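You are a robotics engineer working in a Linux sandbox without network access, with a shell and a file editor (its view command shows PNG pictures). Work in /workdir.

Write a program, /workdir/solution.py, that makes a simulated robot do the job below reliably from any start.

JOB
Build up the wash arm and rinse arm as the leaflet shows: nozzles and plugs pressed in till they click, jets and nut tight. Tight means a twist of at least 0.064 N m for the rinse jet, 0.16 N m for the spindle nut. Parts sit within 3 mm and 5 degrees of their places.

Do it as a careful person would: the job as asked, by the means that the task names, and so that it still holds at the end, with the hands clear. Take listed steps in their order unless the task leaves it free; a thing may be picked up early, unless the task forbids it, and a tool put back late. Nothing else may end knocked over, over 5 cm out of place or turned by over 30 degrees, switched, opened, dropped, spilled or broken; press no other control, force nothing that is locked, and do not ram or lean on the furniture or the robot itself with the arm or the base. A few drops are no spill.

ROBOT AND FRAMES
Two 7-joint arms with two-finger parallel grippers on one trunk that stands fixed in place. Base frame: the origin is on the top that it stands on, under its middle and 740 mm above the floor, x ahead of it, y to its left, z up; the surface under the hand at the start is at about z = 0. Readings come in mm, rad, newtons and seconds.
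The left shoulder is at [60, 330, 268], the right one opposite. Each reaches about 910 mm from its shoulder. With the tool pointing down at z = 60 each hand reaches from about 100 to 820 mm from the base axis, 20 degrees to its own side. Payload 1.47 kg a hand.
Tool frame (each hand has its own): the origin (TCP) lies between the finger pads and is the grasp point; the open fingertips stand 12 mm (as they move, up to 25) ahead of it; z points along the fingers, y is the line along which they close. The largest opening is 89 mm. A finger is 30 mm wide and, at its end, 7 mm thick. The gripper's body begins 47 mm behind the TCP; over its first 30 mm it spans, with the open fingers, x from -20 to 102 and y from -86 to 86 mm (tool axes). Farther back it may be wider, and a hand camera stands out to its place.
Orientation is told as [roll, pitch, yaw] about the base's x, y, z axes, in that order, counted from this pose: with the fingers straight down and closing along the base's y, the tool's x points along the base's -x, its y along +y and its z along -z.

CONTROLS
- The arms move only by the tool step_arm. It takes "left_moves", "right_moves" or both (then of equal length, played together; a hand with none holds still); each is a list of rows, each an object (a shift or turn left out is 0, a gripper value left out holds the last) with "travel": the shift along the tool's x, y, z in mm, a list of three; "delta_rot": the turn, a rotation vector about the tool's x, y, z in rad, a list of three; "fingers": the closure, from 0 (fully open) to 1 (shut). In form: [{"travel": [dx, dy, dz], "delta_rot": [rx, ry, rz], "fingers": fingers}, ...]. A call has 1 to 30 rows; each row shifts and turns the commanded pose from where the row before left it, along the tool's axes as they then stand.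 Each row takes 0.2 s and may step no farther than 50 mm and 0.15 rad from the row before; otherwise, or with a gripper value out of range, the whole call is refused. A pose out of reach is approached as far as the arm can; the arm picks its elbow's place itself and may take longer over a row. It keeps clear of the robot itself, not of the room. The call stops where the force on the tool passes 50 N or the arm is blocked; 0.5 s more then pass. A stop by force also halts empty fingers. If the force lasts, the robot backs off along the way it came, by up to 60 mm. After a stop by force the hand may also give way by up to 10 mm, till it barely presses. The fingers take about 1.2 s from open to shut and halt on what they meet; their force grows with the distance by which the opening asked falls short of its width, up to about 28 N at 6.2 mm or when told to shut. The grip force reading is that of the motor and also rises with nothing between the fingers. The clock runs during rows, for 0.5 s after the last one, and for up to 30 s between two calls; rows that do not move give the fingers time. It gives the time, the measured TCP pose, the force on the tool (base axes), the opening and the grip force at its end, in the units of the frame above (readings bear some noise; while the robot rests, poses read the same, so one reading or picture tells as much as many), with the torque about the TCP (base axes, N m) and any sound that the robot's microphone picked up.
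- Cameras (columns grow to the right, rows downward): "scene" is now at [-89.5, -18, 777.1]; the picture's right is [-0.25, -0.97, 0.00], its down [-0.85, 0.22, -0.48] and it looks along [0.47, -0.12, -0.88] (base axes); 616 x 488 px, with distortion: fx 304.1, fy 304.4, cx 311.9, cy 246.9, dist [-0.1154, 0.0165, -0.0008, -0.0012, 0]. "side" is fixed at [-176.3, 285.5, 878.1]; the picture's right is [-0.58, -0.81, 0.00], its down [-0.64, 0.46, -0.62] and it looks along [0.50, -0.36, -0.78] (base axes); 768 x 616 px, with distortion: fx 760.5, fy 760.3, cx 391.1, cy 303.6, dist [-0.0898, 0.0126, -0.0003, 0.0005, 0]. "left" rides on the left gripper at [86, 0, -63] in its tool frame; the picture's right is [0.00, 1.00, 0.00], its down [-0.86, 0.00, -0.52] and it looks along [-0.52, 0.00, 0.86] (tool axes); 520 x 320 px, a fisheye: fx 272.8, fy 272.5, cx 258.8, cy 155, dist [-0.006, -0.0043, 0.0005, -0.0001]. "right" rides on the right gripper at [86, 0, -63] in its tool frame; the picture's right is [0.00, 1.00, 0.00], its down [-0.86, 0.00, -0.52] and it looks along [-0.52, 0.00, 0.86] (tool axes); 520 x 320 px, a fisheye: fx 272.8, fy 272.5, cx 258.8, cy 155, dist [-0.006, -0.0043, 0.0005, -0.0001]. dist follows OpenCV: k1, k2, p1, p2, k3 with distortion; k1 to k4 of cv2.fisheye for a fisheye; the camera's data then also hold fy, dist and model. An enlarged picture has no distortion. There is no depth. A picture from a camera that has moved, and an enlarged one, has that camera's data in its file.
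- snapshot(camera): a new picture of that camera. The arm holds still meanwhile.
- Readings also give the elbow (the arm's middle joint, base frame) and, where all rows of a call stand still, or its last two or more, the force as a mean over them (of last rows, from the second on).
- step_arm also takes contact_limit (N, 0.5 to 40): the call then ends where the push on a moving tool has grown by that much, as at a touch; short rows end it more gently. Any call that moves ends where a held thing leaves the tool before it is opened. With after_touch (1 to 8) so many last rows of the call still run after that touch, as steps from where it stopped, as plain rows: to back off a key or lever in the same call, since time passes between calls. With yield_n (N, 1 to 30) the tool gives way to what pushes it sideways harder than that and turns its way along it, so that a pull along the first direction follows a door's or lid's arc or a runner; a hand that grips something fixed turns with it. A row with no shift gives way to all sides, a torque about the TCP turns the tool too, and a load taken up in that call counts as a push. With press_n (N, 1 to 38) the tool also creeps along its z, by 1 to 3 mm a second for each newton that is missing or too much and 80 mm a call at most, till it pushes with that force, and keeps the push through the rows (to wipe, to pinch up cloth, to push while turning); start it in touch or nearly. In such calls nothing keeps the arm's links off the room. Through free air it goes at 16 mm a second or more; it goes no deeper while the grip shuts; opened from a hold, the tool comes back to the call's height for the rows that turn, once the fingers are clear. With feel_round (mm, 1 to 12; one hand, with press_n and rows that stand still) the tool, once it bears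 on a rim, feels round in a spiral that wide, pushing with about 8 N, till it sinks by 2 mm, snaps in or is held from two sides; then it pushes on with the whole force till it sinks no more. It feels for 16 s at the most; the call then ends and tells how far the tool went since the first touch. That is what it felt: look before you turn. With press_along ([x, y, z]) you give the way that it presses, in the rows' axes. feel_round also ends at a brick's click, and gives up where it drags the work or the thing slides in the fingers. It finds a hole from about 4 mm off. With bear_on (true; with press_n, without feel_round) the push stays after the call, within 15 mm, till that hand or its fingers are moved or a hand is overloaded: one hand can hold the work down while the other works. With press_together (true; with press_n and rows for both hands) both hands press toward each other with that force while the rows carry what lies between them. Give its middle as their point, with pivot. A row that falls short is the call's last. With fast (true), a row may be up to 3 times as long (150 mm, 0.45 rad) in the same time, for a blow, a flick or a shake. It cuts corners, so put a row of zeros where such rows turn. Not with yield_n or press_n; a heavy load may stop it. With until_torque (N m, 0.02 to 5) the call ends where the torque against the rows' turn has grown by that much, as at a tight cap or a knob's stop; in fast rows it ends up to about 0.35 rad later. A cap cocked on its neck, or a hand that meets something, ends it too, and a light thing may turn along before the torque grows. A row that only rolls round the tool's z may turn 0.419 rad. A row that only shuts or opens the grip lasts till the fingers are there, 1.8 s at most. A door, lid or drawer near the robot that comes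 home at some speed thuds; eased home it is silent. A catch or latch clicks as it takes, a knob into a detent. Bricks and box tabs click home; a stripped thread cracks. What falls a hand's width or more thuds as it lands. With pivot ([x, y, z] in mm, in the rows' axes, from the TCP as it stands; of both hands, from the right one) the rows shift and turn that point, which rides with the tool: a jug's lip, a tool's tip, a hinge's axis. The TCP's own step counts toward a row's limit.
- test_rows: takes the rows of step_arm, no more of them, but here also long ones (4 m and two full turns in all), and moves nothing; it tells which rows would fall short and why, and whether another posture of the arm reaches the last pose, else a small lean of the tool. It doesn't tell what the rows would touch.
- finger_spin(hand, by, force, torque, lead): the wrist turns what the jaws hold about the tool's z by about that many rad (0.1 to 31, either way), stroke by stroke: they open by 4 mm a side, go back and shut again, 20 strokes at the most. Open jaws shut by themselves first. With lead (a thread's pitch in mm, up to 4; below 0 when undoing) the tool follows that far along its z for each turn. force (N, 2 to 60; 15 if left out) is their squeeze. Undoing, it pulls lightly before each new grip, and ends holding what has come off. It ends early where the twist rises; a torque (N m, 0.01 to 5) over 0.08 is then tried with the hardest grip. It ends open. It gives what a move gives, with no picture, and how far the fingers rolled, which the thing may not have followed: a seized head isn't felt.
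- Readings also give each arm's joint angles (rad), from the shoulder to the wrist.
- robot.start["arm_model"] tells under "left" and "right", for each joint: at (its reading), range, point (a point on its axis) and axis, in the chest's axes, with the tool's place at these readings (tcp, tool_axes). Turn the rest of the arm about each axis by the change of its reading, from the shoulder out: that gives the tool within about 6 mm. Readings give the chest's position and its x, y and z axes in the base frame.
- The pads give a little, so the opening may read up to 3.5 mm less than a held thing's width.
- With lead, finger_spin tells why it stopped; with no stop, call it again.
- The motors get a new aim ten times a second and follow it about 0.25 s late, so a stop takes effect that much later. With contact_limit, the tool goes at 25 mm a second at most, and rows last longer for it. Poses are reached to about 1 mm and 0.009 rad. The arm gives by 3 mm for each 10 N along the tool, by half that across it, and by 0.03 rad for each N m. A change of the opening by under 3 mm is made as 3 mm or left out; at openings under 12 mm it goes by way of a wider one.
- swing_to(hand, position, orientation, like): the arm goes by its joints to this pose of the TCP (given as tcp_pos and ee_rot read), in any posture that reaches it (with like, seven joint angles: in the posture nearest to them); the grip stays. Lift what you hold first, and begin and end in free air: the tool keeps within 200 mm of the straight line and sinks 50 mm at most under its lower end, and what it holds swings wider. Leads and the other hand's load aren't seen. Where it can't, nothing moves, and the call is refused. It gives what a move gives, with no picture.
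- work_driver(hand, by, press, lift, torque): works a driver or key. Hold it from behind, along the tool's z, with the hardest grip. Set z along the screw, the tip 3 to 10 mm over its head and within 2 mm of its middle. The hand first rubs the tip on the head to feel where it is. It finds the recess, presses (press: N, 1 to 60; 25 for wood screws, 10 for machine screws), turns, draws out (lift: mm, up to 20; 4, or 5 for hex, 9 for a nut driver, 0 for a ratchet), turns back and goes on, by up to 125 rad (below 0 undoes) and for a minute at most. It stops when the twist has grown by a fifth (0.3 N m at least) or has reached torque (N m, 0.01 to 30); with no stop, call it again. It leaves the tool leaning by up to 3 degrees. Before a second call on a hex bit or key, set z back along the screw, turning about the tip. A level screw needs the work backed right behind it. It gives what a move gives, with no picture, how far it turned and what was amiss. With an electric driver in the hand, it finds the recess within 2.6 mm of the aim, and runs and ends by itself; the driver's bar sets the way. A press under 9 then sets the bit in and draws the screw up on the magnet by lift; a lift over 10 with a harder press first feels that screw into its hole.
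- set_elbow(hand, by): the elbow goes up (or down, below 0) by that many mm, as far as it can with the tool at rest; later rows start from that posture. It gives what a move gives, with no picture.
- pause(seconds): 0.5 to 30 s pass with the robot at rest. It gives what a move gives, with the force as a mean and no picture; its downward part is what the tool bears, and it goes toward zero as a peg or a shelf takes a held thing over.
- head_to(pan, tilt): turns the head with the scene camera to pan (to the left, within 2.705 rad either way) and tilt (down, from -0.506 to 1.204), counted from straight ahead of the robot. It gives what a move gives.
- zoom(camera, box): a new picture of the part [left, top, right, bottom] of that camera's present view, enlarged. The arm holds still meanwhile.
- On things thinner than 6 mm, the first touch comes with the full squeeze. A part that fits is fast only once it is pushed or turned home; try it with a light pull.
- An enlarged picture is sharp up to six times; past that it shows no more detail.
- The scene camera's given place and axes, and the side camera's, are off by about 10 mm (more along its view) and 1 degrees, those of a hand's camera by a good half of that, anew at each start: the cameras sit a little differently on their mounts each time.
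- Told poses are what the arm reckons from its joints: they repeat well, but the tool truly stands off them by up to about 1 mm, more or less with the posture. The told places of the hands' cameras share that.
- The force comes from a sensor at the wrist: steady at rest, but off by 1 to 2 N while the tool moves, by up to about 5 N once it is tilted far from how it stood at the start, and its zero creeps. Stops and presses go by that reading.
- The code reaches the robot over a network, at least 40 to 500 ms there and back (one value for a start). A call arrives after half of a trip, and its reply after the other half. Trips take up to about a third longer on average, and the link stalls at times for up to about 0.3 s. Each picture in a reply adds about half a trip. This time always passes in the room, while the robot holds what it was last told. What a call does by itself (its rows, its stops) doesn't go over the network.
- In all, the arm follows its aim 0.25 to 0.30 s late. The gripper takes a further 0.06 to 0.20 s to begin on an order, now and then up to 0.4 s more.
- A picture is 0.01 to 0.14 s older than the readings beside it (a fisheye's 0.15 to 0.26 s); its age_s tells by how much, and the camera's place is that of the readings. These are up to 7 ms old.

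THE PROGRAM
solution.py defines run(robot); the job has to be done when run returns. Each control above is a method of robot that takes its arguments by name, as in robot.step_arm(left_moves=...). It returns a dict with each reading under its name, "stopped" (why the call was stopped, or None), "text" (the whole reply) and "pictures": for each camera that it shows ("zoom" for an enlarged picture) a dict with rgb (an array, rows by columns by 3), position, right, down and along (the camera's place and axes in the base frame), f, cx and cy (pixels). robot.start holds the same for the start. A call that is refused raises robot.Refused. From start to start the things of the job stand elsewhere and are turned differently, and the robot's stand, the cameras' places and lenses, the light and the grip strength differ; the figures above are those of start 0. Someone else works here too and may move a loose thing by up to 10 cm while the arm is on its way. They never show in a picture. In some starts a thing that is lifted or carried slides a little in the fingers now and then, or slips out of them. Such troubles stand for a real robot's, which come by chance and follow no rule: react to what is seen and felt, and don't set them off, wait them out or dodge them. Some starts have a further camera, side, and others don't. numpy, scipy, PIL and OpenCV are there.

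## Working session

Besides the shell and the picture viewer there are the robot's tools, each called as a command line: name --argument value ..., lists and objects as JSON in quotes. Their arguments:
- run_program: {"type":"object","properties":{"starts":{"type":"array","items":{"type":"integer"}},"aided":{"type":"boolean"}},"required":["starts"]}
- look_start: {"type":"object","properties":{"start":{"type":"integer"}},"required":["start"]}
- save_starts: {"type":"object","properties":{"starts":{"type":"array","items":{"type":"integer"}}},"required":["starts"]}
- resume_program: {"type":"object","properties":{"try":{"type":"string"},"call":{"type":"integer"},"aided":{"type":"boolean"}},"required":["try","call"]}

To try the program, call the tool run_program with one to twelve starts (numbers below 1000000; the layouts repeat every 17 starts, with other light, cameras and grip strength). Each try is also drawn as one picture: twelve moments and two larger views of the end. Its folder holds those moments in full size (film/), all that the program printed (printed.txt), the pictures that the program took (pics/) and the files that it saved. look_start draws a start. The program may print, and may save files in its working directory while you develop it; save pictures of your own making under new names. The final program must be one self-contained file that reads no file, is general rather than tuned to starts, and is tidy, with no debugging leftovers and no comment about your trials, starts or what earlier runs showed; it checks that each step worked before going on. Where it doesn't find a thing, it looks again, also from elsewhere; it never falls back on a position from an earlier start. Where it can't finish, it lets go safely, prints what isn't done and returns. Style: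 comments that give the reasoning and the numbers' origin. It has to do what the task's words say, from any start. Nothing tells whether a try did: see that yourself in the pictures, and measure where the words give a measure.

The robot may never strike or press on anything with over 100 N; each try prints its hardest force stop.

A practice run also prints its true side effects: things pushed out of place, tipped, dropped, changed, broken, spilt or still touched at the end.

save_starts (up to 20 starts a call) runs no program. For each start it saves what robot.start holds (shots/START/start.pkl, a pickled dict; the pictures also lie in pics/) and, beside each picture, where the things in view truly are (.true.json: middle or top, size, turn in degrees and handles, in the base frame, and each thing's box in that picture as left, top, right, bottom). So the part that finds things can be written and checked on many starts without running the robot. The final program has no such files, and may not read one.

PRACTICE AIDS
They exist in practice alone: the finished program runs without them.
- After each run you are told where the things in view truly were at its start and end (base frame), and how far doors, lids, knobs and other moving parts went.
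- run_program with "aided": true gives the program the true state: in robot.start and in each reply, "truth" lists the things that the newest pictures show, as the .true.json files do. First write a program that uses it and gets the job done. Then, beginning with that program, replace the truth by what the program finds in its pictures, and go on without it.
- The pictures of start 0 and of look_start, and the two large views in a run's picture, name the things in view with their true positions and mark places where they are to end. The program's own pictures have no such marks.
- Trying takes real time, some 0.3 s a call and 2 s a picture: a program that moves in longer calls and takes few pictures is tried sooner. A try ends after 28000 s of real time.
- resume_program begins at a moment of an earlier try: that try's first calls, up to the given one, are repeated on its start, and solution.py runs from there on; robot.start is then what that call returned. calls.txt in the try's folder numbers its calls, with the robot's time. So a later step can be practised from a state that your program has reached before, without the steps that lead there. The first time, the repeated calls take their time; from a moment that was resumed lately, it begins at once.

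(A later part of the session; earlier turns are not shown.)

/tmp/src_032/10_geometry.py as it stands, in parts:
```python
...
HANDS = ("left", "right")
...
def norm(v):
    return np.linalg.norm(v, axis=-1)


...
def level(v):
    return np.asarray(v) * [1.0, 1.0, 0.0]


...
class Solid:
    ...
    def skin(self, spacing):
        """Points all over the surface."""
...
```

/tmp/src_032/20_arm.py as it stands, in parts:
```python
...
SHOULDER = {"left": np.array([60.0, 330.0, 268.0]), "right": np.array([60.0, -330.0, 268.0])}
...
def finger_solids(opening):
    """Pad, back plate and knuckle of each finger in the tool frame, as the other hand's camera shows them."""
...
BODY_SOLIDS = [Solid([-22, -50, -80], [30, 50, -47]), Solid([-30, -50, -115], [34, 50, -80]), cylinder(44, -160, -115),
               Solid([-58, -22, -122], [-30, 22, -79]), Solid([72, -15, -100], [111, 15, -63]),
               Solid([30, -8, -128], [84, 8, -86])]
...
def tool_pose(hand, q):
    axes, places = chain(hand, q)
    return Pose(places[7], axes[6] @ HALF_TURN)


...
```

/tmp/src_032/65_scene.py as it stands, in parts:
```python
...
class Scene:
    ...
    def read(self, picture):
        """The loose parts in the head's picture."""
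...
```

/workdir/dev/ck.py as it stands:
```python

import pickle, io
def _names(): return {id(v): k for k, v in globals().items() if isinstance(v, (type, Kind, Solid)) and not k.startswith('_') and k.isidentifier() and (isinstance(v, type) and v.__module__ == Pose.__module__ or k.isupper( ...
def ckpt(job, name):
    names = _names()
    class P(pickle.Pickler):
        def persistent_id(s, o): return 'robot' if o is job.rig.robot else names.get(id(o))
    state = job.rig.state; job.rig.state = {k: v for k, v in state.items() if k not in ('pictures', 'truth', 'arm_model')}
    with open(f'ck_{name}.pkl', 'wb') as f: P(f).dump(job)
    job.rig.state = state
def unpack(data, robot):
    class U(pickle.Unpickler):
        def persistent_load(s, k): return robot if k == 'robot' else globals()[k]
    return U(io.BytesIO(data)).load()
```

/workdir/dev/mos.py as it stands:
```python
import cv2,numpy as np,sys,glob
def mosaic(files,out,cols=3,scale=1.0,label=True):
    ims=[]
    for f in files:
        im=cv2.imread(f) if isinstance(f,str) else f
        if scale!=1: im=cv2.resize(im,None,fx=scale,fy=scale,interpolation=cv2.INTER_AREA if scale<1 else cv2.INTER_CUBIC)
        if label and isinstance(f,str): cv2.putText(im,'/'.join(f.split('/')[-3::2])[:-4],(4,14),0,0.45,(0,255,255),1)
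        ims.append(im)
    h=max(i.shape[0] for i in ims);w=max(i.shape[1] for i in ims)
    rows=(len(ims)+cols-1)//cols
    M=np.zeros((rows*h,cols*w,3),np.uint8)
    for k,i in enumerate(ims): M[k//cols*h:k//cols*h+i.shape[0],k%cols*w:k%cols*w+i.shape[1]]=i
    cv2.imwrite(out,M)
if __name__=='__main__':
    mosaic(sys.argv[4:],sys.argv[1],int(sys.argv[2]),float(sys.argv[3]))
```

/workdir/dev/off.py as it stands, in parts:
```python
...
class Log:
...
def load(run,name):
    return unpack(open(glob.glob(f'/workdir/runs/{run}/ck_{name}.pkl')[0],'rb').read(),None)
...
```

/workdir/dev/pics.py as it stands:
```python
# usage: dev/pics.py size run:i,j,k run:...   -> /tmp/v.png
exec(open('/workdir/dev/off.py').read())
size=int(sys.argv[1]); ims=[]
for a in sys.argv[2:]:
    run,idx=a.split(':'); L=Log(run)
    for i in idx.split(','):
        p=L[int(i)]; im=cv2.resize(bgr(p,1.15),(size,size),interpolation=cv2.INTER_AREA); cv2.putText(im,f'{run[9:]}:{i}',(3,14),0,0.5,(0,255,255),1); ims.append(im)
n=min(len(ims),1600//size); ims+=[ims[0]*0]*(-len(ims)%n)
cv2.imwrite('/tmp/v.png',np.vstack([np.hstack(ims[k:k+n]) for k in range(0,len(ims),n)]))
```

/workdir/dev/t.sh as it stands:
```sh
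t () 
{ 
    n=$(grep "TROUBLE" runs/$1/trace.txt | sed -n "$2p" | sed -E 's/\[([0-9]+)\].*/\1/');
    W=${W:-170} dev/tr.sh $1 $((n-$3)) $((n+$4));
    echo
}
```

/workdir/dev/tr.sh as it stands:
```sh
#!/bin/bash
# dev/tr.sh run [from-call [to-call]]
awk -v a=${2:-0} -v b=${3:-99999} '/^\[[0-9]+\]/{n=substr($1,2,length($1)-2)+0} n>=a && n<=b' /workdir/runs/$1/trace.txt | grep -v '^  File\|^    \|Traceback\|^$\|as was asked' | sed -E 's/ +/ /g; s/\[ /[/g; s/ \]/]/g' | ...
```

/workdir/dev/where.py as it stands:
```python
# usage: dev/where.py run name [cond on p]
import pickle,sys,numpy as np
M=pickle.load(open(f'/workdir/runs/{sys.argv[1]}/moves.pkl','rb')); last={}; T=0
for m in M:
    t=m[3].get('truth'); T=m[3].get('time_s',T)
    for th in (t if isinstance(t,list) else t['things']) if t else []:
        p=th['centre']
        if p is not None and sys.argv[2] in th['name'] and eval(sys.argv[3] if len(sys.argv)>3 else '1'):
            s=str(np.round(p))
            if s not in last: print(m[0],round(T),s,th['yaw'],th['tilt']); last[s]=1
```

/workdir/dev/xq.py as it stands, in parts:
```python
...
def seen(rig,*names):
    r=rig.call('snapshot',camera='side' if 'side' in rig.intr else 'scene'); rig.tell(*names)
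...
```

```bash
cd /workdir; cat > /tmp/a.py <<'EOF'
exec(open('/workdir/dev/off.py').read())
import collections
rows=[]
def parts(w):
    f=finger_solids(w); return f+BODY_SOLIDS
names=['pad','plate','kn1','kn2']*2+['b1','b2','cyl','box','cam','brk']
for f in sorted(glob.glob('/workdir/runs/03[0-2]_start*/moves.pkl')):
    M=pickle.load(open(f,'rb')); last=-9
    for m in M:
        r=m[3]
        if 'left_tcp_pos' not in r: continue
        for h in HANDS:
            if not (h+'_moves' in m[2] or m[2].get('hand')==h): continue
            q=np.array(r[h+'_joint angles']); T=tool_pose(h,q)
            if norm(level(T.p-SHOULDER[h]))>220 or T.p[2]>330: continue
            keys=[k for k in r if 'out of reach' in k and h in k]
            ds=[]
            for s in parts(r[h+'_gripper_width']):
                P=T(s.skin(6)); P=P[P[:,2]<300]
                ds.append(norm(level(P-SHOULDER[h])).min() if len(P) else 999)
            i=int(np.argmin(ds)); P=T(parts(r[h+'_gripper_width'])[i].skin(6)); z=P[norm(level(P-SHOULDER[h])).argmin(),2]
            if keys and m[0]>last+12: print(f.split('/')[-2],m[0],'FAIL',names[i],round(ds[i]),'z',round(z),np.round(ds).astype(int))
            if keys: last=m[0]
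            elif m[0]>last+6: rows.append((ds[i],names[i],round(z),f.split('/')[-2],m[0],m[1]))
rows.sort(); seen=set()
for r in rows[:400]:
    k=(r[3],r[4]//8)
    if k not in seen and len(seen)<25: print(round(r[0]),r[1:])
    seen.add(k)
EOF
python3 /tmp/a.py
```

```text
030_start4 503 FAIL b2 62 z 198 [105 104  85  73 145 153 140 164  72  62  70  84 158 127]
032_start34 1251 FAIL kn2 75 z 198 [152 160 152 179 107 103  89  75  82  82  94 128 120 124]
032_start35 817 FAIL kn2 71 z 91 [136 143 138 166  96  91  82  71  83  99 134 144 105 121]
032_start35 881 FAIL kn2 78 z 172 [119 114  97  78 166 173 163 187  91  88  93 116 146 137]
032_start35 963 FAIL kn2 71 z 91 [136 143 139 166  96  91  82  71  83  99 134 144 105 121]
032_start35 1029 FAIL kn2 71 z 92 [136 143 138 166  96  91  81  71  83  99 133 143 105 121]
032_start35 1092 FAIL kn2 71 z 90 [136 143 139 167  96  91  82  71  83  99 134 144 106 122]
032_start35 1161 FAIL kn2 71 z 90 [136 143 139 166  96  91  82  71  83  99 134 144 106 122]
032_start35 1223 FAIL kn2 74 z 135 [100  97  85  74 146 154 147 175  80  79  95 102 167 146]
032_start35 1296 FAIL kn2 74 z 125 [101  98  85  74 145 153 146 173  79  77  92  99 167 144]
032_start41 1470 FAIL pad 83 z 91 [115 124 126 153  83  83  87  90  93 102 123  94 189 169]
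032_start43 906 FAIL kn2 73 z 108 [120 117  93  73 161 168 154 178  84  84  92 112 124 126]
032_start50 747 FAIL kn2 84 z 81 [120 115 101  84 148 155 148 174  88  88  98 127 129 130]
032_start50 1326 FAIL b2 73 z 166 [104 102  88  81 139 147 139 165  78  73  87  89 172 144]
032_start50 1367 FAIL b2 74 z 199 [146 154 146 173 102 100  86  76  76  74  90 132 106 112]
032_start50 1425 FAIL kn2 79 z 144 [114 109  96  79 160 168 162 188  92  93 101 122 150 142]
62 ('cam', 291, '032_start43', 1619, 'swing_to')
62 ('box', 178, '030_start0', 1311, 'swing_to')
63 ('kn2', 221, '030_start2', 1034, 'swing_to')
63 ('cam', 292, '032_start43', 1594, 'swing_to')
63 ('cam', 292, '030_start15', 381, 'swing_to')
65 ('cam', 230, '032_start50', 510, 'swing_to')
66 ('cam', 277, '030_start0', 1556, 'step_arm')
67 ('cam', 292, '030_start6', 266, 'swing_to')
68 ('cam', 174, '032_start50', 493, 'swing_to')
68 ('box', 138, '032_start40', 1409, 'step_arm')
68 ('cam', 292, '032_start45', 1251, 'step_arm')
68 ('box', 180, '032_start40', 1416, 'step_arm')
68 ('box', 220, '032_start40', 1407, 'step_arm')
68 ('b2', 250, '032_start41', 1420, 'swing_to')
69 ('cam', 293, '030_start15', 369, 'swing_to')
69 ('kn2', 138, '032_start41', 1511, 'step_arm')
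69 ('b2', 173, '032_start35', 642, 'step_arm')
69 ('cam', 292, '030_start1', 697, 'swing_to')
69 ('kn2', 141, '032_start41', 1518, 'swing_to')
70 ('cam', 292, '030_start1', 800, 'swing_to')
70 ('cam', 292, '030_start1', 285, 'swing_to')
70 ('b2', 213, '032_start41', 1369, 'swing_to')
70 ('box', 269, '030_start0', 2457, 'swing_to')
70 ('box', 313, '030_start0', 2157, 'swing_to')
70 ('box', 312, '030_start0', 2001, 'swing_to')
```

```bash
cd /workdir; W=420 dev/tr.sh 032_start45 965 1420 | grep -v 'refit man\|swing wash\|bear\|REFUSED\|sweep.*\[\]' | cut -c1-400; python3 dev/where.py 032_start45 nozzle 'p[2]<40' | tail -n 14
```

```text
[968] inspect [326.8 368.11 10.4] [plug[314.4 387.3 19.] t0 a-1 s0.85]
[976] survey manifold[369.4 -0.2 0.] t0 a0 s0.79 [rinse[177.4 -24.1 18.] t2 a114 s0.68?, spacer[455. -210.1 16.] t0 a-49 s0.92, jet[340.5 -362.5 11.] t180 a180 s0.89?, jet[281.9 -363.2 11.] t180 a180 s0.85?, plug[411.6 363.4 12.1] t90 a101 s0.84?, nut[522.4 -149.8 14.3] t180 a-179 s0.83?, top[170.8 -234.3 4.] t0 a-0 s0.82?, plug[318.3 390.8 8.2] t180 a-180 s0.79?, jet[241.3 -262.5 19.] t180 a-180 
[982] inspect [327.39 367.03 10.4] [plug[313.7 387.3 17.8] t0 a0 s0.82, nozzle[325.9 368.2 10.4] t90 a-122 s0.54]
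[982] take left nozzle[325.9 368.2 10.4] t90 a-122 s0.54 lean 15.0 (0, 90, 26.0) spot [-11.5 -0. 20.] 38.0 2.46
[989] refit nozzle[325.9 368.2 10.4] t90 a-122 s0.54 by [0.57 -0.2 -0.] [0.01 -0. 0.05] 0.44 pic 132
[989] TROUBLE wash nozzle at -140 mm Trouble("the wash nozzle isn't where it should be") None
[1001] survey manifold[368.9 0. 0.] t0 a-0 s0.79? [rinse[177.6 -24.1 17.6] t2 a114 s0.68?, spacer[455. -210.1 16.] t0 a-49 s0.92, jet[340.5 -362.5 11.] t180 a180 s0.88?, jet[281.9 -363.1 11.] t180 a-180 s0.85?, plug[411.6 363.4 12.1] t90 a101 s0.83?, top[170.8 -234.3 4.] t0 a-0 s0.83?, nut[522.3 -149.8 14.3] t180 a-179 s0.82?, plug[318.2 390.8 8.2] t180 a-180 s0.79?, jet[241.4 -262.5 19.] t180 a-1
[1017] on seat? [-0.99 -2.39 11.31] nozzle[368.3 -142.3 93.] t5 a90 s0.17? 0.0 pic 141
[1025] inspect [327.29 367. 10.4] [plug[314.5 387.1 17.8] t0 a0 s0.75]
[1033] survey manifold[368.9 0.2 -0.] t0 a-0 s0.79 [rinse[177.3 -24.1 18.4] t2 a114 s0.67?, spacer[455. -210.1 16.] t0 a-49 s0.92, jet[340.6 -362.5 11.] t180 a180 s0.89?, jet[281.9 -363.2 11.] t180 a-180 s0.85?, plug[411.7 363.4 12.1] t90 a101 s0.83?, nut[522.4 -149.7 14.3] t180 a-179 s0.83?, top[170.9 -234.3 4.] t0 a-0 s0.82?, jet[241.5 -262.5 19.] t180 a-180 s0.79?, plug[318.3 390.8 8.2] t180 a-
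[1039] inspect [326.85 368.1 10.4] [plug[314.4 386.9 17.9] t0 a-0 s0.73]
[1068] sweep [299.59 299.93 15.] [nozzle[328.4 367.2 10.4] t90 a-39 s0.79?]
[1077] inspect [328.35 367.15 10.4] [plug[314.7 386.8 17.8] t0 a0 s0.75]
[1147] TROUBLE wash nozzle at -140 mm Trouble('no wash nozzle is to be had') None
[1157] survey manifold[368.7 0.2 -0.] t0 a-0 s0.79? [rinse[177.3 -24.1 18.3] t2 a114 s0.67?, spacer[455. -210.1 16.] t0 a-49 s0.92, jet[340.5 -362.5 11.] t180 a180 s0.88?, jet[281.9 -363.2 11.] t180 a-180 s0.85?, plug[411.7 363.5 12.1] t90 a101 s0.83?, nut[522.3 -149.8 14.3] t180 a121 s0.83?, top[170.8 -234.3 4.] t0 a0 s0.82?, plug[318.2 390.8 8.2] t180 a-180 s0.79?, jet[241.4 -262.5 19.] t180 a-1
[1171] on seat? [-0.5 3.29 1.4] nozzle[368.4 -136.4 83.2] t3 a89 s0.13? 0.0 pic 185
[1179] inspect [327.28 367.04 10.4] [plug[314.4 387. 17.8] t0 a0 s0.83]
[1187] survey manifold[368.8 0.3 -0.] t0 a-0 s0.79 [rinse[177.5 -24.1 18.] t2 a114 s0.68?, spacer[455. -210.1 16.] t0 a-49 s0.92, jet[340.6 -362.5 11.] t180 a180 s0.89?, plug[411.7 363.5 12.1] t90 a102 s0.84?, jet[281.9 -363.1 11.] t180 a-180 s0.83?, top[170.8 -234.3 4.] t0 a-0 s0.82?, nut[522.4 -149.8 14.3] t180 a-179 s0.82?, plug[318.3 390.8 8.2] t180 a-180 s0.79?, jet[241.4 -262.5 19.] t180 a-1
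[1193] inspect [326.82 368.12 10.4] [plug[314.4 387. 17.8] t0 a0 s0.79]
[1203] sweep [129.77 99.78 15.] [nut[180.1 -0.8 17.8] t80 a-111 s0.73?, nut[62. 41.2 17.8] t90 a-8 s0.65?]
[1227] sweep [299.59 299.93 15.] [nozzle[328.2 367.3 10.4] t90 a-47 s0.75?]
[1236] inspect [328.23 367.3 10.4] [plug[315. 386.9 17.9] t0 a0 s0.66]
[1307] TROUBLE wash nozzle at -140 mm Trouble('no wash nozzle is to be had') None
[1317] survey manifold[368.7 0.3 -0.] t0 a-0 s0.79? [rinse[177.3 -24.1 18.3] t2 a114 s0.68?, spacer[455. -210.1 16.] t0 a-49 s0.92, jet[340.5 -362.5 11.] t180 a180 s0.88?, jet[281.9 -363.2 11.] t180 a-180 s0.85?, plug[411.7 363.4 12.1] t90 a101 s0.84?, nut[522.4 -149.8 14.3] t180 a-179 s0.83?, top[170.8 -234.3 4.] t0 a-0 s0.82?, plug[318.2 390.8 8.2] t180 a-180 s0.79?, jet[241.4 -262.5 19.] t180 a
[1331] on seat? [-0.91 3.14 1.93] nozzle[368. -136.6 83.7] t3 a94 s0.14? 0.0 pic 229
[1339] inspect [326.7 368.1 10.4] [plug[314.2 386.9 17.9] t0 a-0 s0.81]
[1347] survey manifold[368.9 0.2 -0.] t0 a-0 s0.79 [rinse[177.5 -24.1 18.] t2 a114 s0.68?, spacer[455. -210.1 16.] t0 a-49 s0.92, jet[340.6 -362.5 11.] t180 a180 s0.89?, jet[281.9 -363.2 11.] t180 a-180 s0.85?, plug[411.7 363.4 12.1] t90 a101 s0.84?, nut[522.4 -149.7 14.3] t180 a-179 s0.83?, top[170.8 -234.3 4.] t0 a-0 s0.82?, plug[318.2 390.8 8.2] t180 a-180 s0.79?, jet[241.4 -262.5 19.] t180 a-1
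[1353] inspect [326.72 368.12 10.4] [plug[314. 387. 17.9] t0 a-0 s0.80, nozzle[327.8 367.4 12.9] t66 a152 s0.80]
[1353] take left nozzle[327.8 367.4 12.9] t66 a152 s0.80 lean 6.0 (-30, 90, 20.8) spot [-8.5 -0. 22.5] 32.8 2.6
[1357] refit nozzle[327.8 367.4 12.9] t66 a152 s0.80 by [0.18 0. -0.] [-0.03 -0.01 -5.14] 0.95 pic 241
[1360] touched False False 0.35 [0.31 0.26 0.05]
[1362] grip 20.3 20.8 28.0 [1.05 0.08 -0.42]
[1364] put down at [229.58 314.87 18.39]
[1368] in hand [-0.05 -0.03 0.76] [0. -4.44 -0.] 0.82 w 20.3 pic 242
[1371] lower 59.5 -> 8 False [0.76 0.45 7.9] [-0.09 -0.01 0.33]
[1373] lower 8.1 -> -6 True [-0.34 0.35 1.] [-0.09 -0.41 0.53]
[1387] inspect [229.58 314.87 18.39] [nozzle[232.1 313.4 17.3] t90 a29 s0.90]
[1387] take left nozzle[232.1 313.4 17.3] t90 a29 s0.90 lean 34.0 (-56, 0, 20.8) spot [2. 0. 23.5] 32.8 3.36
[1394] refit nozzle[232.1 313.4 17.3] t90 a29 s0.90 by [-2.92 -1.88 0.01] [-0.03 0.05 0.52] 0.82 pic 245
[1396] touched True True -1.13 [-0.26 -0.22 -1.13]
[1398] grip 20.7 20.8 28.2 [1.43 -0.33 1.83]
[1400] put down at [289.76 104.93 23.75]
[1405] in hand [-0.25 -0.27 -1.12] [-0.02 -0.66 -0.03] 0.92 w 20.7 pic 246
[1408] lower 50.0 -> 8 False [-0.26 -0.59 8.67] [0.24 -0.4 -0.04]
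[1409] lower 8.7 -> -6 True [-0.46 -0.29 -0.83] [-0.26 -0.3 1.26]
[1414] refit nozzle[289.8 104.9 23.8] t0 a59 s0.90 by [-2.09 -2.15 0.] [-0.06 0.03 -0.2] 0.86 pic 247
[1417] take right nozzle[287.7 102.8 23.8] t0 a59 s0.90 lean 0.0 (0, 0, 20.8) spot [0. 0. 22.5] 32.8 1.64
897 1366 [231. 311.  32.] 0.0 90
905 1377 [289. 105.  29.] -105.0 0
906 1380 [289. 105.  21.] -105.0 0
1363 2019 [330. 366.  24.] -153.0 59
1371 2031 [228. 314.  26.] 116.0 87
1372 2032 [227. 314.  26.] 116.0 87
1373 2035 [227. 314.  18.] 116.0 87
1374 2036 [229. 311.  19.] 120.0 90
1399 2075 [229. 311.  32.] 120.0 90
1408 2089 [289. 103.  33.] 118.0 0
1409 2092 [289. 103.  23.] 118.0 0
1410 2093 [289. 103.  21.] 118.0 0
1425 2117 [288. 102.  21.] 118.0 2
1427 2120 [288. 102.  35.] 118.0 2
```

```bash
cd /workdir; python3 - <<'EOF'
exec(open('/workdir/dev/off.py').read())
L=Log('032_start45')
print([(i,e['call'],e['name']) for i,e in enumerate(L.L) if e['name']!='scene' and (955<e['call']<990 or 1018<e['call']<1080 or 1345<e['call']<1358)])
EOF
```

```text
[(122, 965, 'left'), (123, 968, 'left'), (130, 979, 'left'), (131, 982, 'left'), (132, 989, 'left'), (143, 1022, 'left'), (144, 1025, 'left'), (151, 1036, 'left'), (152, 1039, 'left'), (153, 1042, 'left'), (154, 1045, 'left'), (155, 1048, 'left'), (156, 1053, 'right'), (157, 1057, 'right'), (158, 1060, 'right'), (159, 1065, 'left'), (160, 1068, 'left'), (161, 1071, 'left'), (162, 1077, 'left'), (239, 1350, 'left'), (240, 1353, 'left'), (241, 1357, 'left')]
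```

```bash
cd /workdir; python3 dev/pics.py 400 032_start45:122,123,130,131,143,144,239,240
```

```text
(no output)
```

View /tmp/v.png

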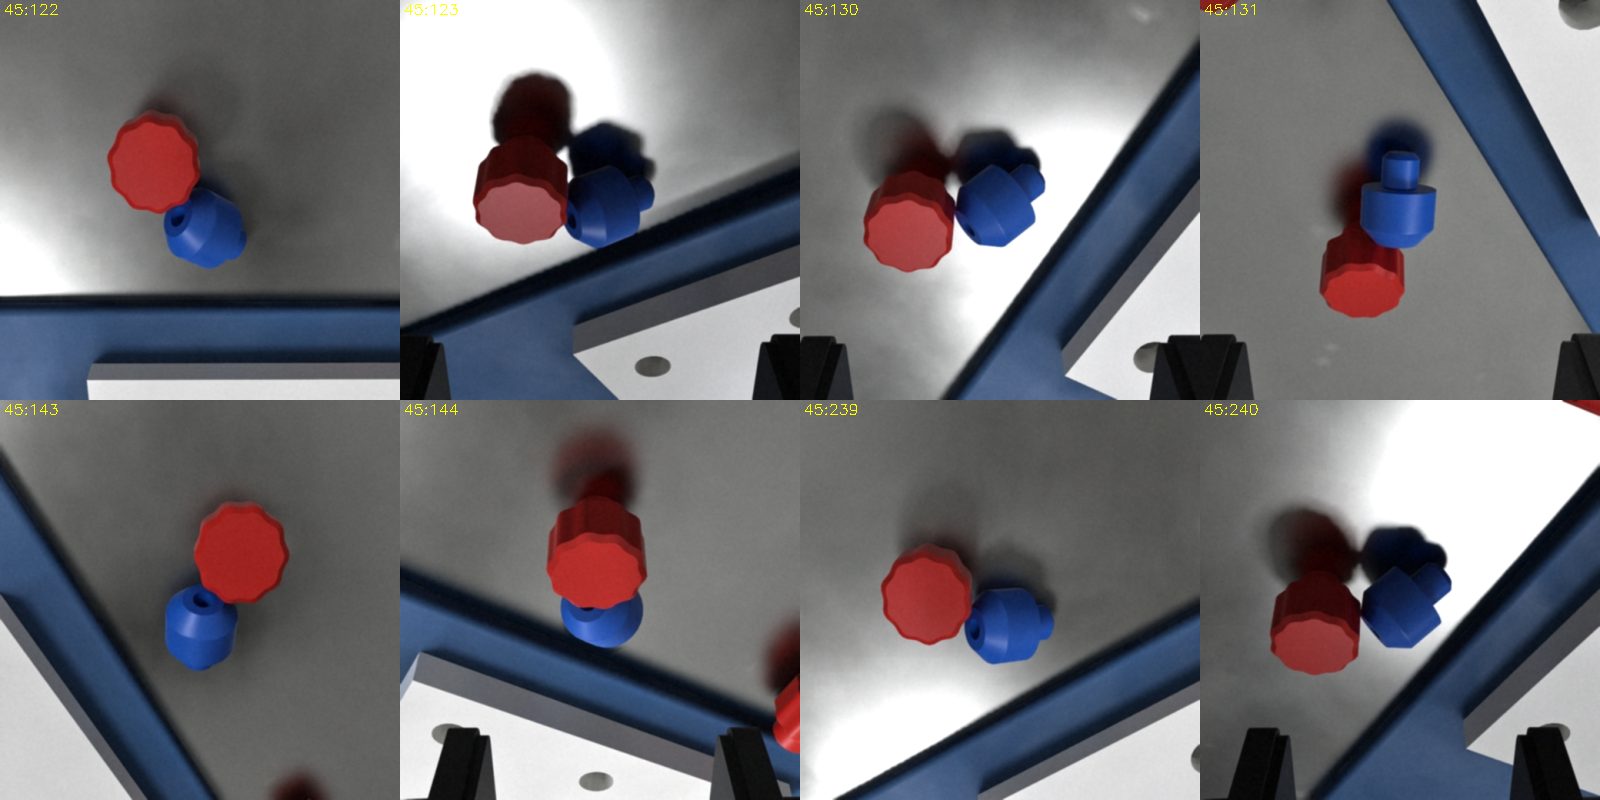

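```bash
cd /workdir; . dev/t.sh; grep -n "STOP" runs/032_start41/trace.txt | grep -v "rose to\|as was" | cut -c1-200; echo; W=200 t 032_start41 1 22 0;  W=200 t 032_start41 2 40 0 | grep -v REFUSED;  W=200 t 032_start41 3 25 45 | grep -v REFUSED; grep -n "50 N\|force" runs/032_start41/printed.txt | head
```

```text
529:[1337]    STOP step_arm stopped in row 6 (left hand): the force on the tool passed its limit at 50 N (the readings are from after the 
621:[1595]    STOP step_arm stopped in row 2 (right hand): it sank and bears again, or is held from two sides; the commanded pose is now t

[936] ===== end plug at -180 mm t 1338 real 1890 cpu 50 None
[938] take left plug[288.1 350.4 13.4] t93 a93 s0.81 lean 33.0 (-60, 0, 25) spot [1. -0. 20.] 37 2.19
[943] refit plug[288.1 350.4 13.4] t93 a93 s0.81 by [-0.15 0.85 0.] [0.02 -0. -1.49] 0.77 pic 110
[947] touched False False -0.05 [-0.04 -0.04 -0.05]
[949] grip 25.6 25 27.8 [-0.65 -0.71 0.51]
[951] put down at [404.65 105.03 25.75]
[957] in hand [1.1 -0.07 0.59] [-0.01 -3.25 -0.01] 0.75 w 25.6 pic 111
[957] slid? [1.22 -0.09 0.46] [-0.01 -5.53 -0.01] 0.8
[957] TROUBLE end plug at -180 mm Trouble('the end plug has slid in the fingers') None

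[1403] bear 0 [452.7 3.9 153.7] [-0.4 -0.42 0.26] -0.1 [-0.48 -0.02 2.28]
[1404] pull [-0.18 0.03 -2.99] True
[1406] STOP finger_spin the twist at the wrist rose to the torque asked for
[1406] spin 15.568 8 [-0.38 -0.63 -0.69] of 18.598228509251577 18.817999999999998
[1412] ===== rinse jet at -135 mm t 2266 real 3827 cpu 75 None
[1429] inspect [168.52 -301.63 19.] [jet[168.8 -301.4 22.1] t0 a0 s0.76]
[1429] take right jet[168.8 -301.4 22.1] t0 a0 s0.76 lean 30.0 (30, 0, 21) spot [4. 0. 16.] 33 2.53
[1443] TROUBLE rinse jet at -135 mm NoWay('the right arm finds no path') None

[1461] refit manifold[318.6 1.1 0.] t0 a1 s0.77 by [0.53 0.7 -0.] [0. -0.04 -1.43] 0.68 pic 169
[1467] on seat? [-0.12 -2.39 2.72] jet[183.7 -0.7 131.4] t4 a2 s0.14? 0.0 pic 171
[1469] take right jet[168.8 -301.4 22.1] t0 a0 s0.76 lean 30.0 (30, 0, 21) spot [4. 0. 16.] 33 2.48
[1472] refit jet[168.8 -301.4 22.1] t0 a0 s0.76 by [-0.46 -0.06 -0.] [0.01 0.01 0.33] 0.96 pic 173
[1482] touched False True 65.94 [2.05 -1.95 65.94]
[1484] grip 0.0 21 22.9 [-1.27 -0.56 0.03]
[1484] TROUBLE rinse jet at -135 mm Trouble("the fingers didn't shut on the rinse jet") None
[1495] refit manifold[318.8 1.5 -0.] t0 a-0 s0.77? by [-1.82 0.57 0.] [0. 0. -0.26] 0.86 pic -1
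[1495] swing rinse[317.9 1.7 116.] t0 a-0 s0.80 0.9490237353417197 0.7669893143627284
[1495] swing wash[317.9 1.8 69.] t0 a90 s0.87 0.949170684928092 0.8583611568096055
[1495] survey manifold[317.9 1.8 -0.] t0 a-0 s0.77? [top[407.3 -316.9 12.] t0 a-0 s0.87?, nut[429.4 -264.2 14.3] t180 a144 s0.80?, jet[168.4 -301.7 19.] t180 a180 s0.74?]
[1501] refit manifold[317.9 1.8 -0.] t0 a-0 s0.77 by [0.83 0.33 -0.] [-0.02 0. -0.08] 0.71 pic 180
[1507] on seat? [-2.25 0.63 10.14] jet[181.1 1. 138.8] t4 a-3 s0.14? 0.0012909608 pic 182
[1520] inspect [168.41 -301.7 19.] [jet[168.8 -301. 22.1] t0 a0 s0.74]
[1520] take right jet[168.8 -301. 22.1] t0 a0 s0.74 lean 30.0 (30, 0, 21) spot [4. 0. 16.] 33 2.26
[1529] refit jet[168.8 -301. 22.1] t0 a0 s0.74 by [-0.66 -0.43 -0.] [0.01 -0.03 0.04] 0.9 pic 186
```

```bash
cd /workdir; . dev/t.sh; W=200 t 032_start43 2 30 0;  W=200 t 032_start43 3 40 85 | grep -v 'REFUSED\|survey';  W=200 t 032_start43 4 25 0 | grep -v REFUSED; W=200 t 032_start43 5 25 40 | grep -v REFUSED
```

```text
[1150] centre [3.03 -2.53]
[1153] centre [2.05 -3.64]
[1155] lower 48.9 -> 4.5 False [-0.47 0.71 4.7] [-0.13 -0.06 0.1]
[1156] lower 4.7 -> -5 True [-0.07 0.71 1.] [-0.13 0.14 0.3]
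[1161] refit spacer[369.7 0. 99.] t0 a30 s0.96 by [-0.21 0.49 -0.49] [0.55 1.25 0.24] 0.81 pic 147
[1161] ===== rinse arm t 1728 real 2402 cpu 64 None
[1167] refit rinse[185.3 -75.3 17.2] t5 a59 s0.83? by [0.71 -1.02 0.92] [-1.44 -4.14 0.69] 0.73 pic 148
[1167] take right rinse[186. -76.3 18.1] t3 a60 s0.73 lean 12.0 (15, 0, 42) spot [8.5 0. 17.92] 54 1.54
[1171] refit rinse[186. -76.3 18.1] t3 a60 s0.73 by [-0.24 0.36 -0.01] [-0.18 0.08 -0.09] 0.68 pic 150
[1173] touched False False -0.65 [0.38 0.29 -0.65]
[1175] grip 42.0 42 27.5 [-0.31 -0.58 0.02]
[1180] in hand [-1.23 -0.02 -0.43] [0. -0.11 -0.13] 0.87 w 42.0 pic 151
[1180] refit manifold[369.7 0. -0.] t0 a-0 s0.80 by [-0. 0.69 -0.] [0.02 0. 0.2] 0.42 pic 151
[1180] TROUBLE rinse arm Trouble("the manifold isn't where it was") None

[1260] inspect [411.83 -276.57 19.] [jet[410.1 -274.7 22.8] t1 a-7 s0.86]
[1260] take right jet[410.1 -274.7 22.8] t1 a-7 s0.86 lean 1.0 (0, 0, 21) spot [0. 0. 22.5] 33 1.57
[1264] refit jet[410.1 -274.7 22.8] t1 a-7 s0.86 by [-0.27 -0.31 -0.] [0.03 -0.05 -0.19] 0.84 pic 171
[1273] touched False True -1.88 [0.47 0.22 0.11]
[1275] grip 20.7 21 28.2 [-0.19 0.06 -0.22]
[1277] take left rinse[369.3 -0.3 116.] t0 a-0 s0.62 lean 0.0 (0, 0, 19.4) spot [-135. 0. 18.5] 39.4 1.41
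[1280] refit rinse[369.3 -0.3 116.] t0 a-0 s0.62 by [0.05 -0.45 -0.] [0. -0. -0.63] 0.81 pic 172
[1283] touched False False 0.41 [0.35 -0.13 0.41]
[1285] grip 19.3 19.4 28.7 [0.29 0.06 0.02]
[1285] swivel 0.6341934469413155
[1288] in hand [0.09 -0.18 0.31] [-0.01 0.77 0.] 0.86 w 20.7 pic 173
[1288] refit rinse[369.3 -0.3 116.] t0 a-0 s0.62 by [0.15 -0.34 -0.] [-0. 0. 0.25] 0.82 pic 173
[1289] lower 38.9 -> 12.6 False [-0.24 0.23 12.8] [0. 0.17 0.02]
[1290] lower 12.8 -> 0 True [0.16 0.43 4.2] [0. 0.07 1.02]
[1291] bear 5 [440.7 -0.4 154.5] [3.72 1.82 1.32] 0.4 [1.7 -0.91 0.43]
[1292] bear 5 [440.8 -0.3 152.2] [2.48 1.85 0.58] -0.9 [1.1 -0.91 -0.57]
[1293] rolled 13 [438.1 -1.1 150.2] [-3.15 -2.43 1.15] [1.07 0.22 -0.38 2.02 0.1 0.94 0.21]
[1294] bear 0 [438.1 -1.2 150.1] [-2.18 -1.07 1.18] -0.2 [-2.32 -0.62 1.57]
[1295] bear 0 [438. -1.2 150.4] [-0.05 0. -1.35] -0.4 [-0.12 -0.55 -0.15]
[1296] pull [-0.1 0.73 -3.73] True
[1298] STOP finger_spin the twist at the wrist rose to the torque asked for
[1298] spin 3.665 5 [0.16 0.23 -2.5] of 18.598228509251577 6.915
[1299] STOP finger_spin it has come off its thread and is still held
[1299] TROUBLE rinse jet at +70 mm Trouble('the rinse jet came tight too early') None
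[1300] pull [0.1 0.17 -0.07] False
[1307] put down at [455.13 -195.3 22.]
[1310] in hand [-0.51 0. -0.52] [-0. 1.06 -0.] 0.32 w 20.7 pic 174
[1310] slid? [0.68 -0.28 -4.91] [-0.02 0.13 0.] 0.63
[1312] lower 54.9 -> 8 False [0.32 0.12 7.81] [0.03 -0.1 0.01]
[1313] lower 7.8 -> -6 True [0.42 0.12 -0.29] [0.03 -0.1 0.51]
[1318] refit jet[455.1 -195.3 22.] t0 a89 s0.86 by [0.74 0.4 -0.] [0.01 0.02 2.07] 0.83 pic 175
[1326] refit manifold[369.3 -0.3 0.] t0 a-0 s0.80? by [-0.27 -0.31 0.] [0. 0. -0.24] 0.88 pic -1
[1326] swing rinse[369.2 -0.5 116.] t0 a-0 s0.62 -0.20727606009683983 0.7667162747066196
[1326] swing wash[369.2 -0.5 69.] t0 a91 s0.88 -1.5331829638766565 0.8566397058276232
[1333] refit manifold[369.2 -0.5 0.] t0 a-0 s0.80 by [0.55 -0.34 0.] [-0.01 0.01 0.18] 0.67 pic 182
[1339] on seat? [-1.68 1.6 1.83] jet[437.8 0.9 130.5] t5 a-1 s0.17? 0.0025873762 pic 184
[1339] take right jet[455.9 -194.9 22.] t0 a91 s0.86 lean 0.0 (0, 0, 21) spot [0. 0. 22.5] 33 1.57
[1343] refit jet[455.9 -194.9 22.] t0 a91 s0.86 by [-0.59 0.19 -0.] [0.01 -0.02 -0.19] 0.86 pic 186
[1348] touched False False -0.09 [0.01 -0.29 -0.09]
[1350] grip 20.7 21 27.9 [-0.12 -0.16 -0.09]
[1352] take left rinse[369.4 -0.6 116.] t0 a-0 s0.62 lean 0.0 (0, 0, 19.4) spot [-135. 0. 18.5] 39.4 1.41
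[1355] refit rinse[369.4 -0.6 116.] t0 a-0 s0.62 by [0.73 -0.62 -0.] [0. 0. -0.09] 0.8 pic 187
[1357] touched False False 0.28 [0.03 0.26 0.28]
[1359] grip 19.3 19.4 28.3 [0.37 0.49 0.17]
[1359] swivel 0.09341233173251474
[1362] in hand [-0.22 0.12 0.02] [0.01 0.14 -0.] 0.89 w 20.7 pic 188
[1362] refit rinse[369.4 -0.7 116.] t0 a-0 s0.62 by [0.48 -0.89 0.] [0. -0. 0.29] 0.89 pic 188
[1363] lower 39.8 -> 12.6 False [-0.21 0.39 12.8] [0. 0.07 0.02]
[1364] lower 12.8 -> 0 True [-0.21 0.49 3.5] [0. 0.17 0.82]
[1365] bear 4.8 [439.6 -0.9 154.7] [0.73 0.69 4.07] -0.1 [-0.91 0.38 2.15]
[1366] bear 5 [439.4 -0.9 154.7] [0.11 0.31 4.91] -0.2 [1.96 0.13 2.28]
[1367] bear 5 [439.4 -0.8 154.5] [0.38 -0.54 5.01] 0.2 [0.7 -0.46 1.68]
[1368] rolled 13 [439.4 -0.7 153.8] [-1.26 -0.6 4.14] [1.05 0.2 -0.36 2.03 0.08 0.93 0.53]
[1369] bear 0 [439.3 -0.8 154.] [-0.52 0.07 1.24] -0.2 [-0.38 -0.09 1.81]
[1370] pull [0.17 0.01 -3.01] True
[1372] STOP finger_spin the twist at the wrist rose to the torque asked for
[1372] spin 15.272 9 [-0.31 -0.01 -0.2] of 18.598228509251577 18.522
[1378] ===== rinse jet at -70 mm t 2184 real 3233 cpu 87 None

[1621] sweep [130.05 -300.06 15.] [jet[229.4 -315.2 19.2] t166 a180 s0.81?]
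[1631] inspect [229.37 -315.21 19.2] [jet[230.3 -315.3 18.4] t90 a-24 s0.58]
[1631] take right jet[230.3 -315.3 18.4] t90 a-24 s0.58 lean 60.0 (30, 0, 21) spot [-5.5 0. 22.] 33 2.87
[1640] refit jet[230.3 -315.3 18.4] t90 a-24 s0.58 by [-0.01 0.52 0.] [-0.01 -0.02 -0.05] 0.4 pic 229
[1640] TROUBLE rinse jet at -135 mm Trouble("the rinse jet isn't where it should be") None

[1685] refit jet[230.1 -315.6 18.4] t90 a-92 s0.51 by [0.24 -0.61 -0.] [0. -0. 1.06] 0.57 pic 242
[1688] touched True True -0.93 [-0.33 -0.51 -0.83]
[1690] grip 22.4 21 28.0 [0.32 -0.13 1.59]
[1692] put down at [230.09 -255.13 22.]
[1702] in hand [-0.37 -0.07 -0.62] [0. 0.51 0.] 0.53 w 22.4 pic 243
[1702] slid? [-1.9 -0.1 0.06] [0. 2.24 -0.] 0.59
[1703] lower 49.8 -> 8 False [0.3 0.15 7.43] [-0.12 -0.15 0.05]
[1704] lower 7.4 -> -6 True [0.1 -0.05 -0.57] [-0.12 -0.05 0.95]
[1709] refit jet[230.1 -255.1 22.] t0 a120 s0.51 by [-1.34 -0.92 -0.] [-0.02 -0.02 0.44] 0.38 pic 244
[1709] TROUBLE rinse jet at -135 mm Trouble("the rinse jet isn't where it should be") None
[1721] refit manifold[369.3 -0.5 0.] t0 a-0 s0.80? by [-0.45 0.08 0.] [-0. 0. -0.22] 0.86 pic -1
[1721] swing rinse[369. -0.5 116.] t0 a-0 s0.62 -0.09008521985131296 0.6906984451700345
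[1721] swing wash[369.1 -0.5 69.] t0 a89 s0.88 0.4024680244889363 0.8417736826406553
[1721] survey manifold[369.1 -0.5 0.] t0 a-0 s0.80? [top[318.5 -350.5 3.9] t21 a-2 s0.95?, nut[476.5 -290. 14.3] t180 a149 s0.86?, jet[222.6 -252.6 18.4] t99 a74 s0.73?]
[1728] refit manifold[369.1 -0.5 0.] t0 a-0 s0.80 by [0.43 -0.25 0.] [-0.01 0.02 0.43] 0.68 pic 251
[1734] on seat? [0.07 -0.29 -1.51] jet[234.3 -0.7 127.2] t3 a-7 s0.16? 0.0010135975 pic 253
[1744] inspect [222.55 -252.6 18.38] [jet[223.4 -251.5 18.3] t90 a79 s0.89]
[1744] take right jet[223.4 -251.5 18.3] t90 a79 s0.89 lean 34.0 (-56, 0, 21) spot [-0. -0. 23.5] 33 3.79
```

```bash
cd /workdir; W=260 dev/tr.sh 032_start41 1300 1352; python3 - <<'EOF'
import pickle,numpy as np
M=pickle.load(open('/workdir/runs/032_start41/moves.pkl','rb'))
for m in M:
    if 1332<=m[0]<=1340:
        r=m[3]
        if 'left_tcp_pos' in r: print(m[0],m[1],{k:(v if 'moves' not in k else len(v)) for k,v in m[2].items()},r['left_tcp_pos'],r['left_contact_force'],r['left_torque'],'R',r['right_tcp_pos'],r['right_contact_force'],r['left_joint angles'],r['right_joint angles']); print(m[4][:600] if m[0]==1337 else '')
EOF
```

```text
[1309] inspect [245.96 -190.83 19.] [jet[245.7 -190.1 22.1] t0 a0 s0.82]
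[1309] take right jet[245.7 -190.1 22.1] t0 a0 s0.82 lean 0.0 (0, 0, 21) spot [0. 0. 22.5] 33 2.39
[1313] refit jet[245.7 -190.1 22.1] t0 a0 s0.82 by [0.12 0.49 -0.] [-0.03 -0. -0.13] 0.79 pic 153
[1316] touched False False -0.11 [0.17 0.06 -0.21]
[1318] grip 20.3 21 28.0 [-1.54 -0.22 -0.22]
[1320] take left rinse[320. 0.2 116.] t0 a1 s0.80 lean 0.0 (0, 0, 19.4) spot [-135. 0. 18.5] 39.4 1.35
[1323] refit rinse[320. 0.2 116.] t0 a1 s0.80 by [0.33 0.34 -0.] [-0. -0. -0.32] 0.81 pic 154
[1325] touched False False 0.49 [0.43 0.08 0.49]
[1327] grip 19.2 19.4 27.2 [-1.12 -0.97 0.27]
[1327] swivel 0.3192248614521828
[1330] in hand [-0.02 0.1 0.24] [0.01 0.3 -0.] 0.92 w 20.3 pic 155
[1330] refit rinse[320. 0.2 116.] t0 a1 s0.80 by [-0.69 0.35 -0.] [-0. -0. 0.22] 0.75 pic 155
[1332] lower 39.9 -> 12.6 False [-0.06 0.51 12.5] [0.23 0.13 -0.02]
[1333] lower 12.5 -> 0 True [0.44 0.31 3.5] [0.23 -0.07 0.78]
[1334] bear 4.8 [249.7 -0.5 154.7] [1.98 0.8 3.73] -0.1 [-1.35 0.09 2.11]
[1335] bear 5 [249.6 -0.5 154.5] [-1.07 -0.09 6.18] 0.1 [1.43 -0.15 2.34]
[1336] bear 5 [249.6 -0.6 154.6] [-0.31 0.53 4.42] 0.0 [2.13 -0.09 2.37]
[1337] STOP step_arm stopped in row 6 (left hand): the force on the tool passed its limit at 50 N (the readings are from after the 
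[1337] rolled 13 [248.8 1.5 155.9] [-1.77 4.13 0.98] [1.34 -0.21 -0.28 2.48 -0.07 0.85 -1.82]
[1338] bear 0 [248.9 1.6 155.6] [0.36 0.67 0.06] -0.3 [1.17 0.34 0.51]
[1339] pull [2.07 3.98 -8.32] True
[1341] STOP finger_spin the twist at the wrist rose to the torque asked for
[1341] spin 17.733 8 [-0.56 1.91 -0.6] of 18.598228509251577 20.983
[1347] ===== rinse jet at +135 mm t 2102 real 3392 cpu 71 None
1332 step_arm {'right_moves': 7, 'contact_limit': 3.0} [455.9, 1.7, 134.0] [-0.8, -0.9, 0.2] [0.13, -0.13, -0.01] R [249.3, -0.1, 163.7] [-1.1, -0.1, -0.8] [0.641, 0.253, 0.052, 2.005, -0.009, 0.881, 0.709] [1.464, -0.232, -0.407, 2.463, -0.112, 0.897, -2.721]

1333 step_arm {'right_moves': 12, 'contact_limit': 3.0} [455.8, 1.7, 134.0] [-1.4, -0.8, 0.1] [0.15, -0.16, -0.03] R [249.8, -0.3, 154.7] [-1.1, -0.3, 0.0] [0.642, 0.253, 0.052, 2.007, -0.01, 0.88, 0.709] [1.463, -0.216, -0.408, 2.477, -0.108, 0.866, -2.726]

1334 step_arm {'right_moves': 4, 'left_moves': 4} [455.7, 1.6, 133.9] [-2.0, -0.7, 2.5] [0.17, -0.15, -0.01] R [249.7, -0.5, 154.7] [0.9, 0.6, 3.0] [0.642, 0.255, 0.052, 2.005, -0.01, 0.881, 0.71] [1.461, -0.218, -0.407, 2.478, -0.11, 0.864, -2.724]

1335 step_arm {'right_moves': 4, 'left_moves': 4} [455.6, 1.8, 134.1] [0.7, -0.9, 2.7] [0.19, -0.15, -0.02] R [249.6, -0.5, 154.5] [-2.4, -0.4, 5.4] [0.642, 0.253, 0.052, 2.007, -0.01, 0.88, 0.71] [1.461, -0.218, -0.407, 2.478, -0.11, 0.864, -2.724]

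1336 step_arm {'right_moves': 4, 'left_moves': 4} [455.6, 1.9, 134.0] [1.4, -0.9, 2.7] [0.18, -0.11, 0.0] R [249.6, -0.6, 154.6] [-1.7, 0.3, 3.6] [0.642, 0.253, 0.052, 2.007, -0.01, 0.88, 0.71] [1.461, -0.218, -0.407, 2.478, -0.108, 0.864, -2.726]

1337 step_arm {'right_moves': 15, 'until_torque': 0.14} [456.2, 3.8, 133.9] [-0.3, 2.2, 2.8] [0.14, -0.17, -0.14] R [248.8, 1.5, 155.9] [-3.1, 3.9, 0.2] [0.639, 0.253, 0.051, 2.007, -0.01, 0.883, 0.705] [1.337, -0.211, -0.283, 2.48, -0.068, 0.855, -1.824]
time_s: 2019.1
left_tcp_pos: [456.2, 3.8, 133.9]
left_ee_rot: [0.003, -0.003, -3.133]
left_contact_force: [-0.3, 2.2, 2.8]
left_torque: [0.14, -0.17, -0.14]
left_gripper_width: 19.2
left_gripper_force: 28.3
left_joint angles: [0.639, 0.253, 0.051, 2.007, -0.01, 0.883, 0.705]
left_elbow: [157.9, 254.2, 539.2]
right_tcp_pos: [248.8, 1.5, 155.9]
right_ee_rot: [0.012, 0.003, -0.215]
right_contact_force: [-3.1, 3.9, 0.2]
right_torque: [0.22, -0.28, -0.01]
right_gripper_width: 20.3
right_gripper_force: 27.4
right_joint angles: [1.337, -0.211, -0.283, 2.48, -0.068, 0.855, -1.824]
right_elbow: [71.0, 
1338 step_arm {'right_moves': 4, 'left_moves': 4} [456.2, 4.0, 133.7] [0.2, -0.3, 0.3] [0.11, -0.12, -0.06] R [248.9, 1.6, 155.6] [-1.1, 0.3, -1.0] [0.639, 0.251, 0.051, 2.011, -0.007, 0.88, 0.703] [1.337, -0.206, -0.283, 2.475, -0.066, 0.862, -1.82]

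1339 step_arm {'right_moves': 4} [456.2, 4.3, 133.5] [-0.5, 0.7, 0.3] [0.14, -0.09, 0.02] R [248.9, 1.4, 155.7] [0.7, 3.8, -9.0] [0.637, 0.251, 0.051, 2.009, -0.007, 0.881, 0.703] [1.337, -0.206, -0.283, 2.475, -0.066, 0.862, -1.822]

1340 step_arm {'right_moves': 4} [456.2, 4.0, 133.5] [-0.5, 0.1, 0.1] [0.14, -0.07, -0.05] R [248.9, 1.5, 155.7] [-1.1, 1.3, -3.6] [0.637, 0.251, 0.051, 2.009, -0.007, 0.881, 0.702] [1.335, -0.206, -0.281, 2.475, -0.066, 0.862, -1.822]
```

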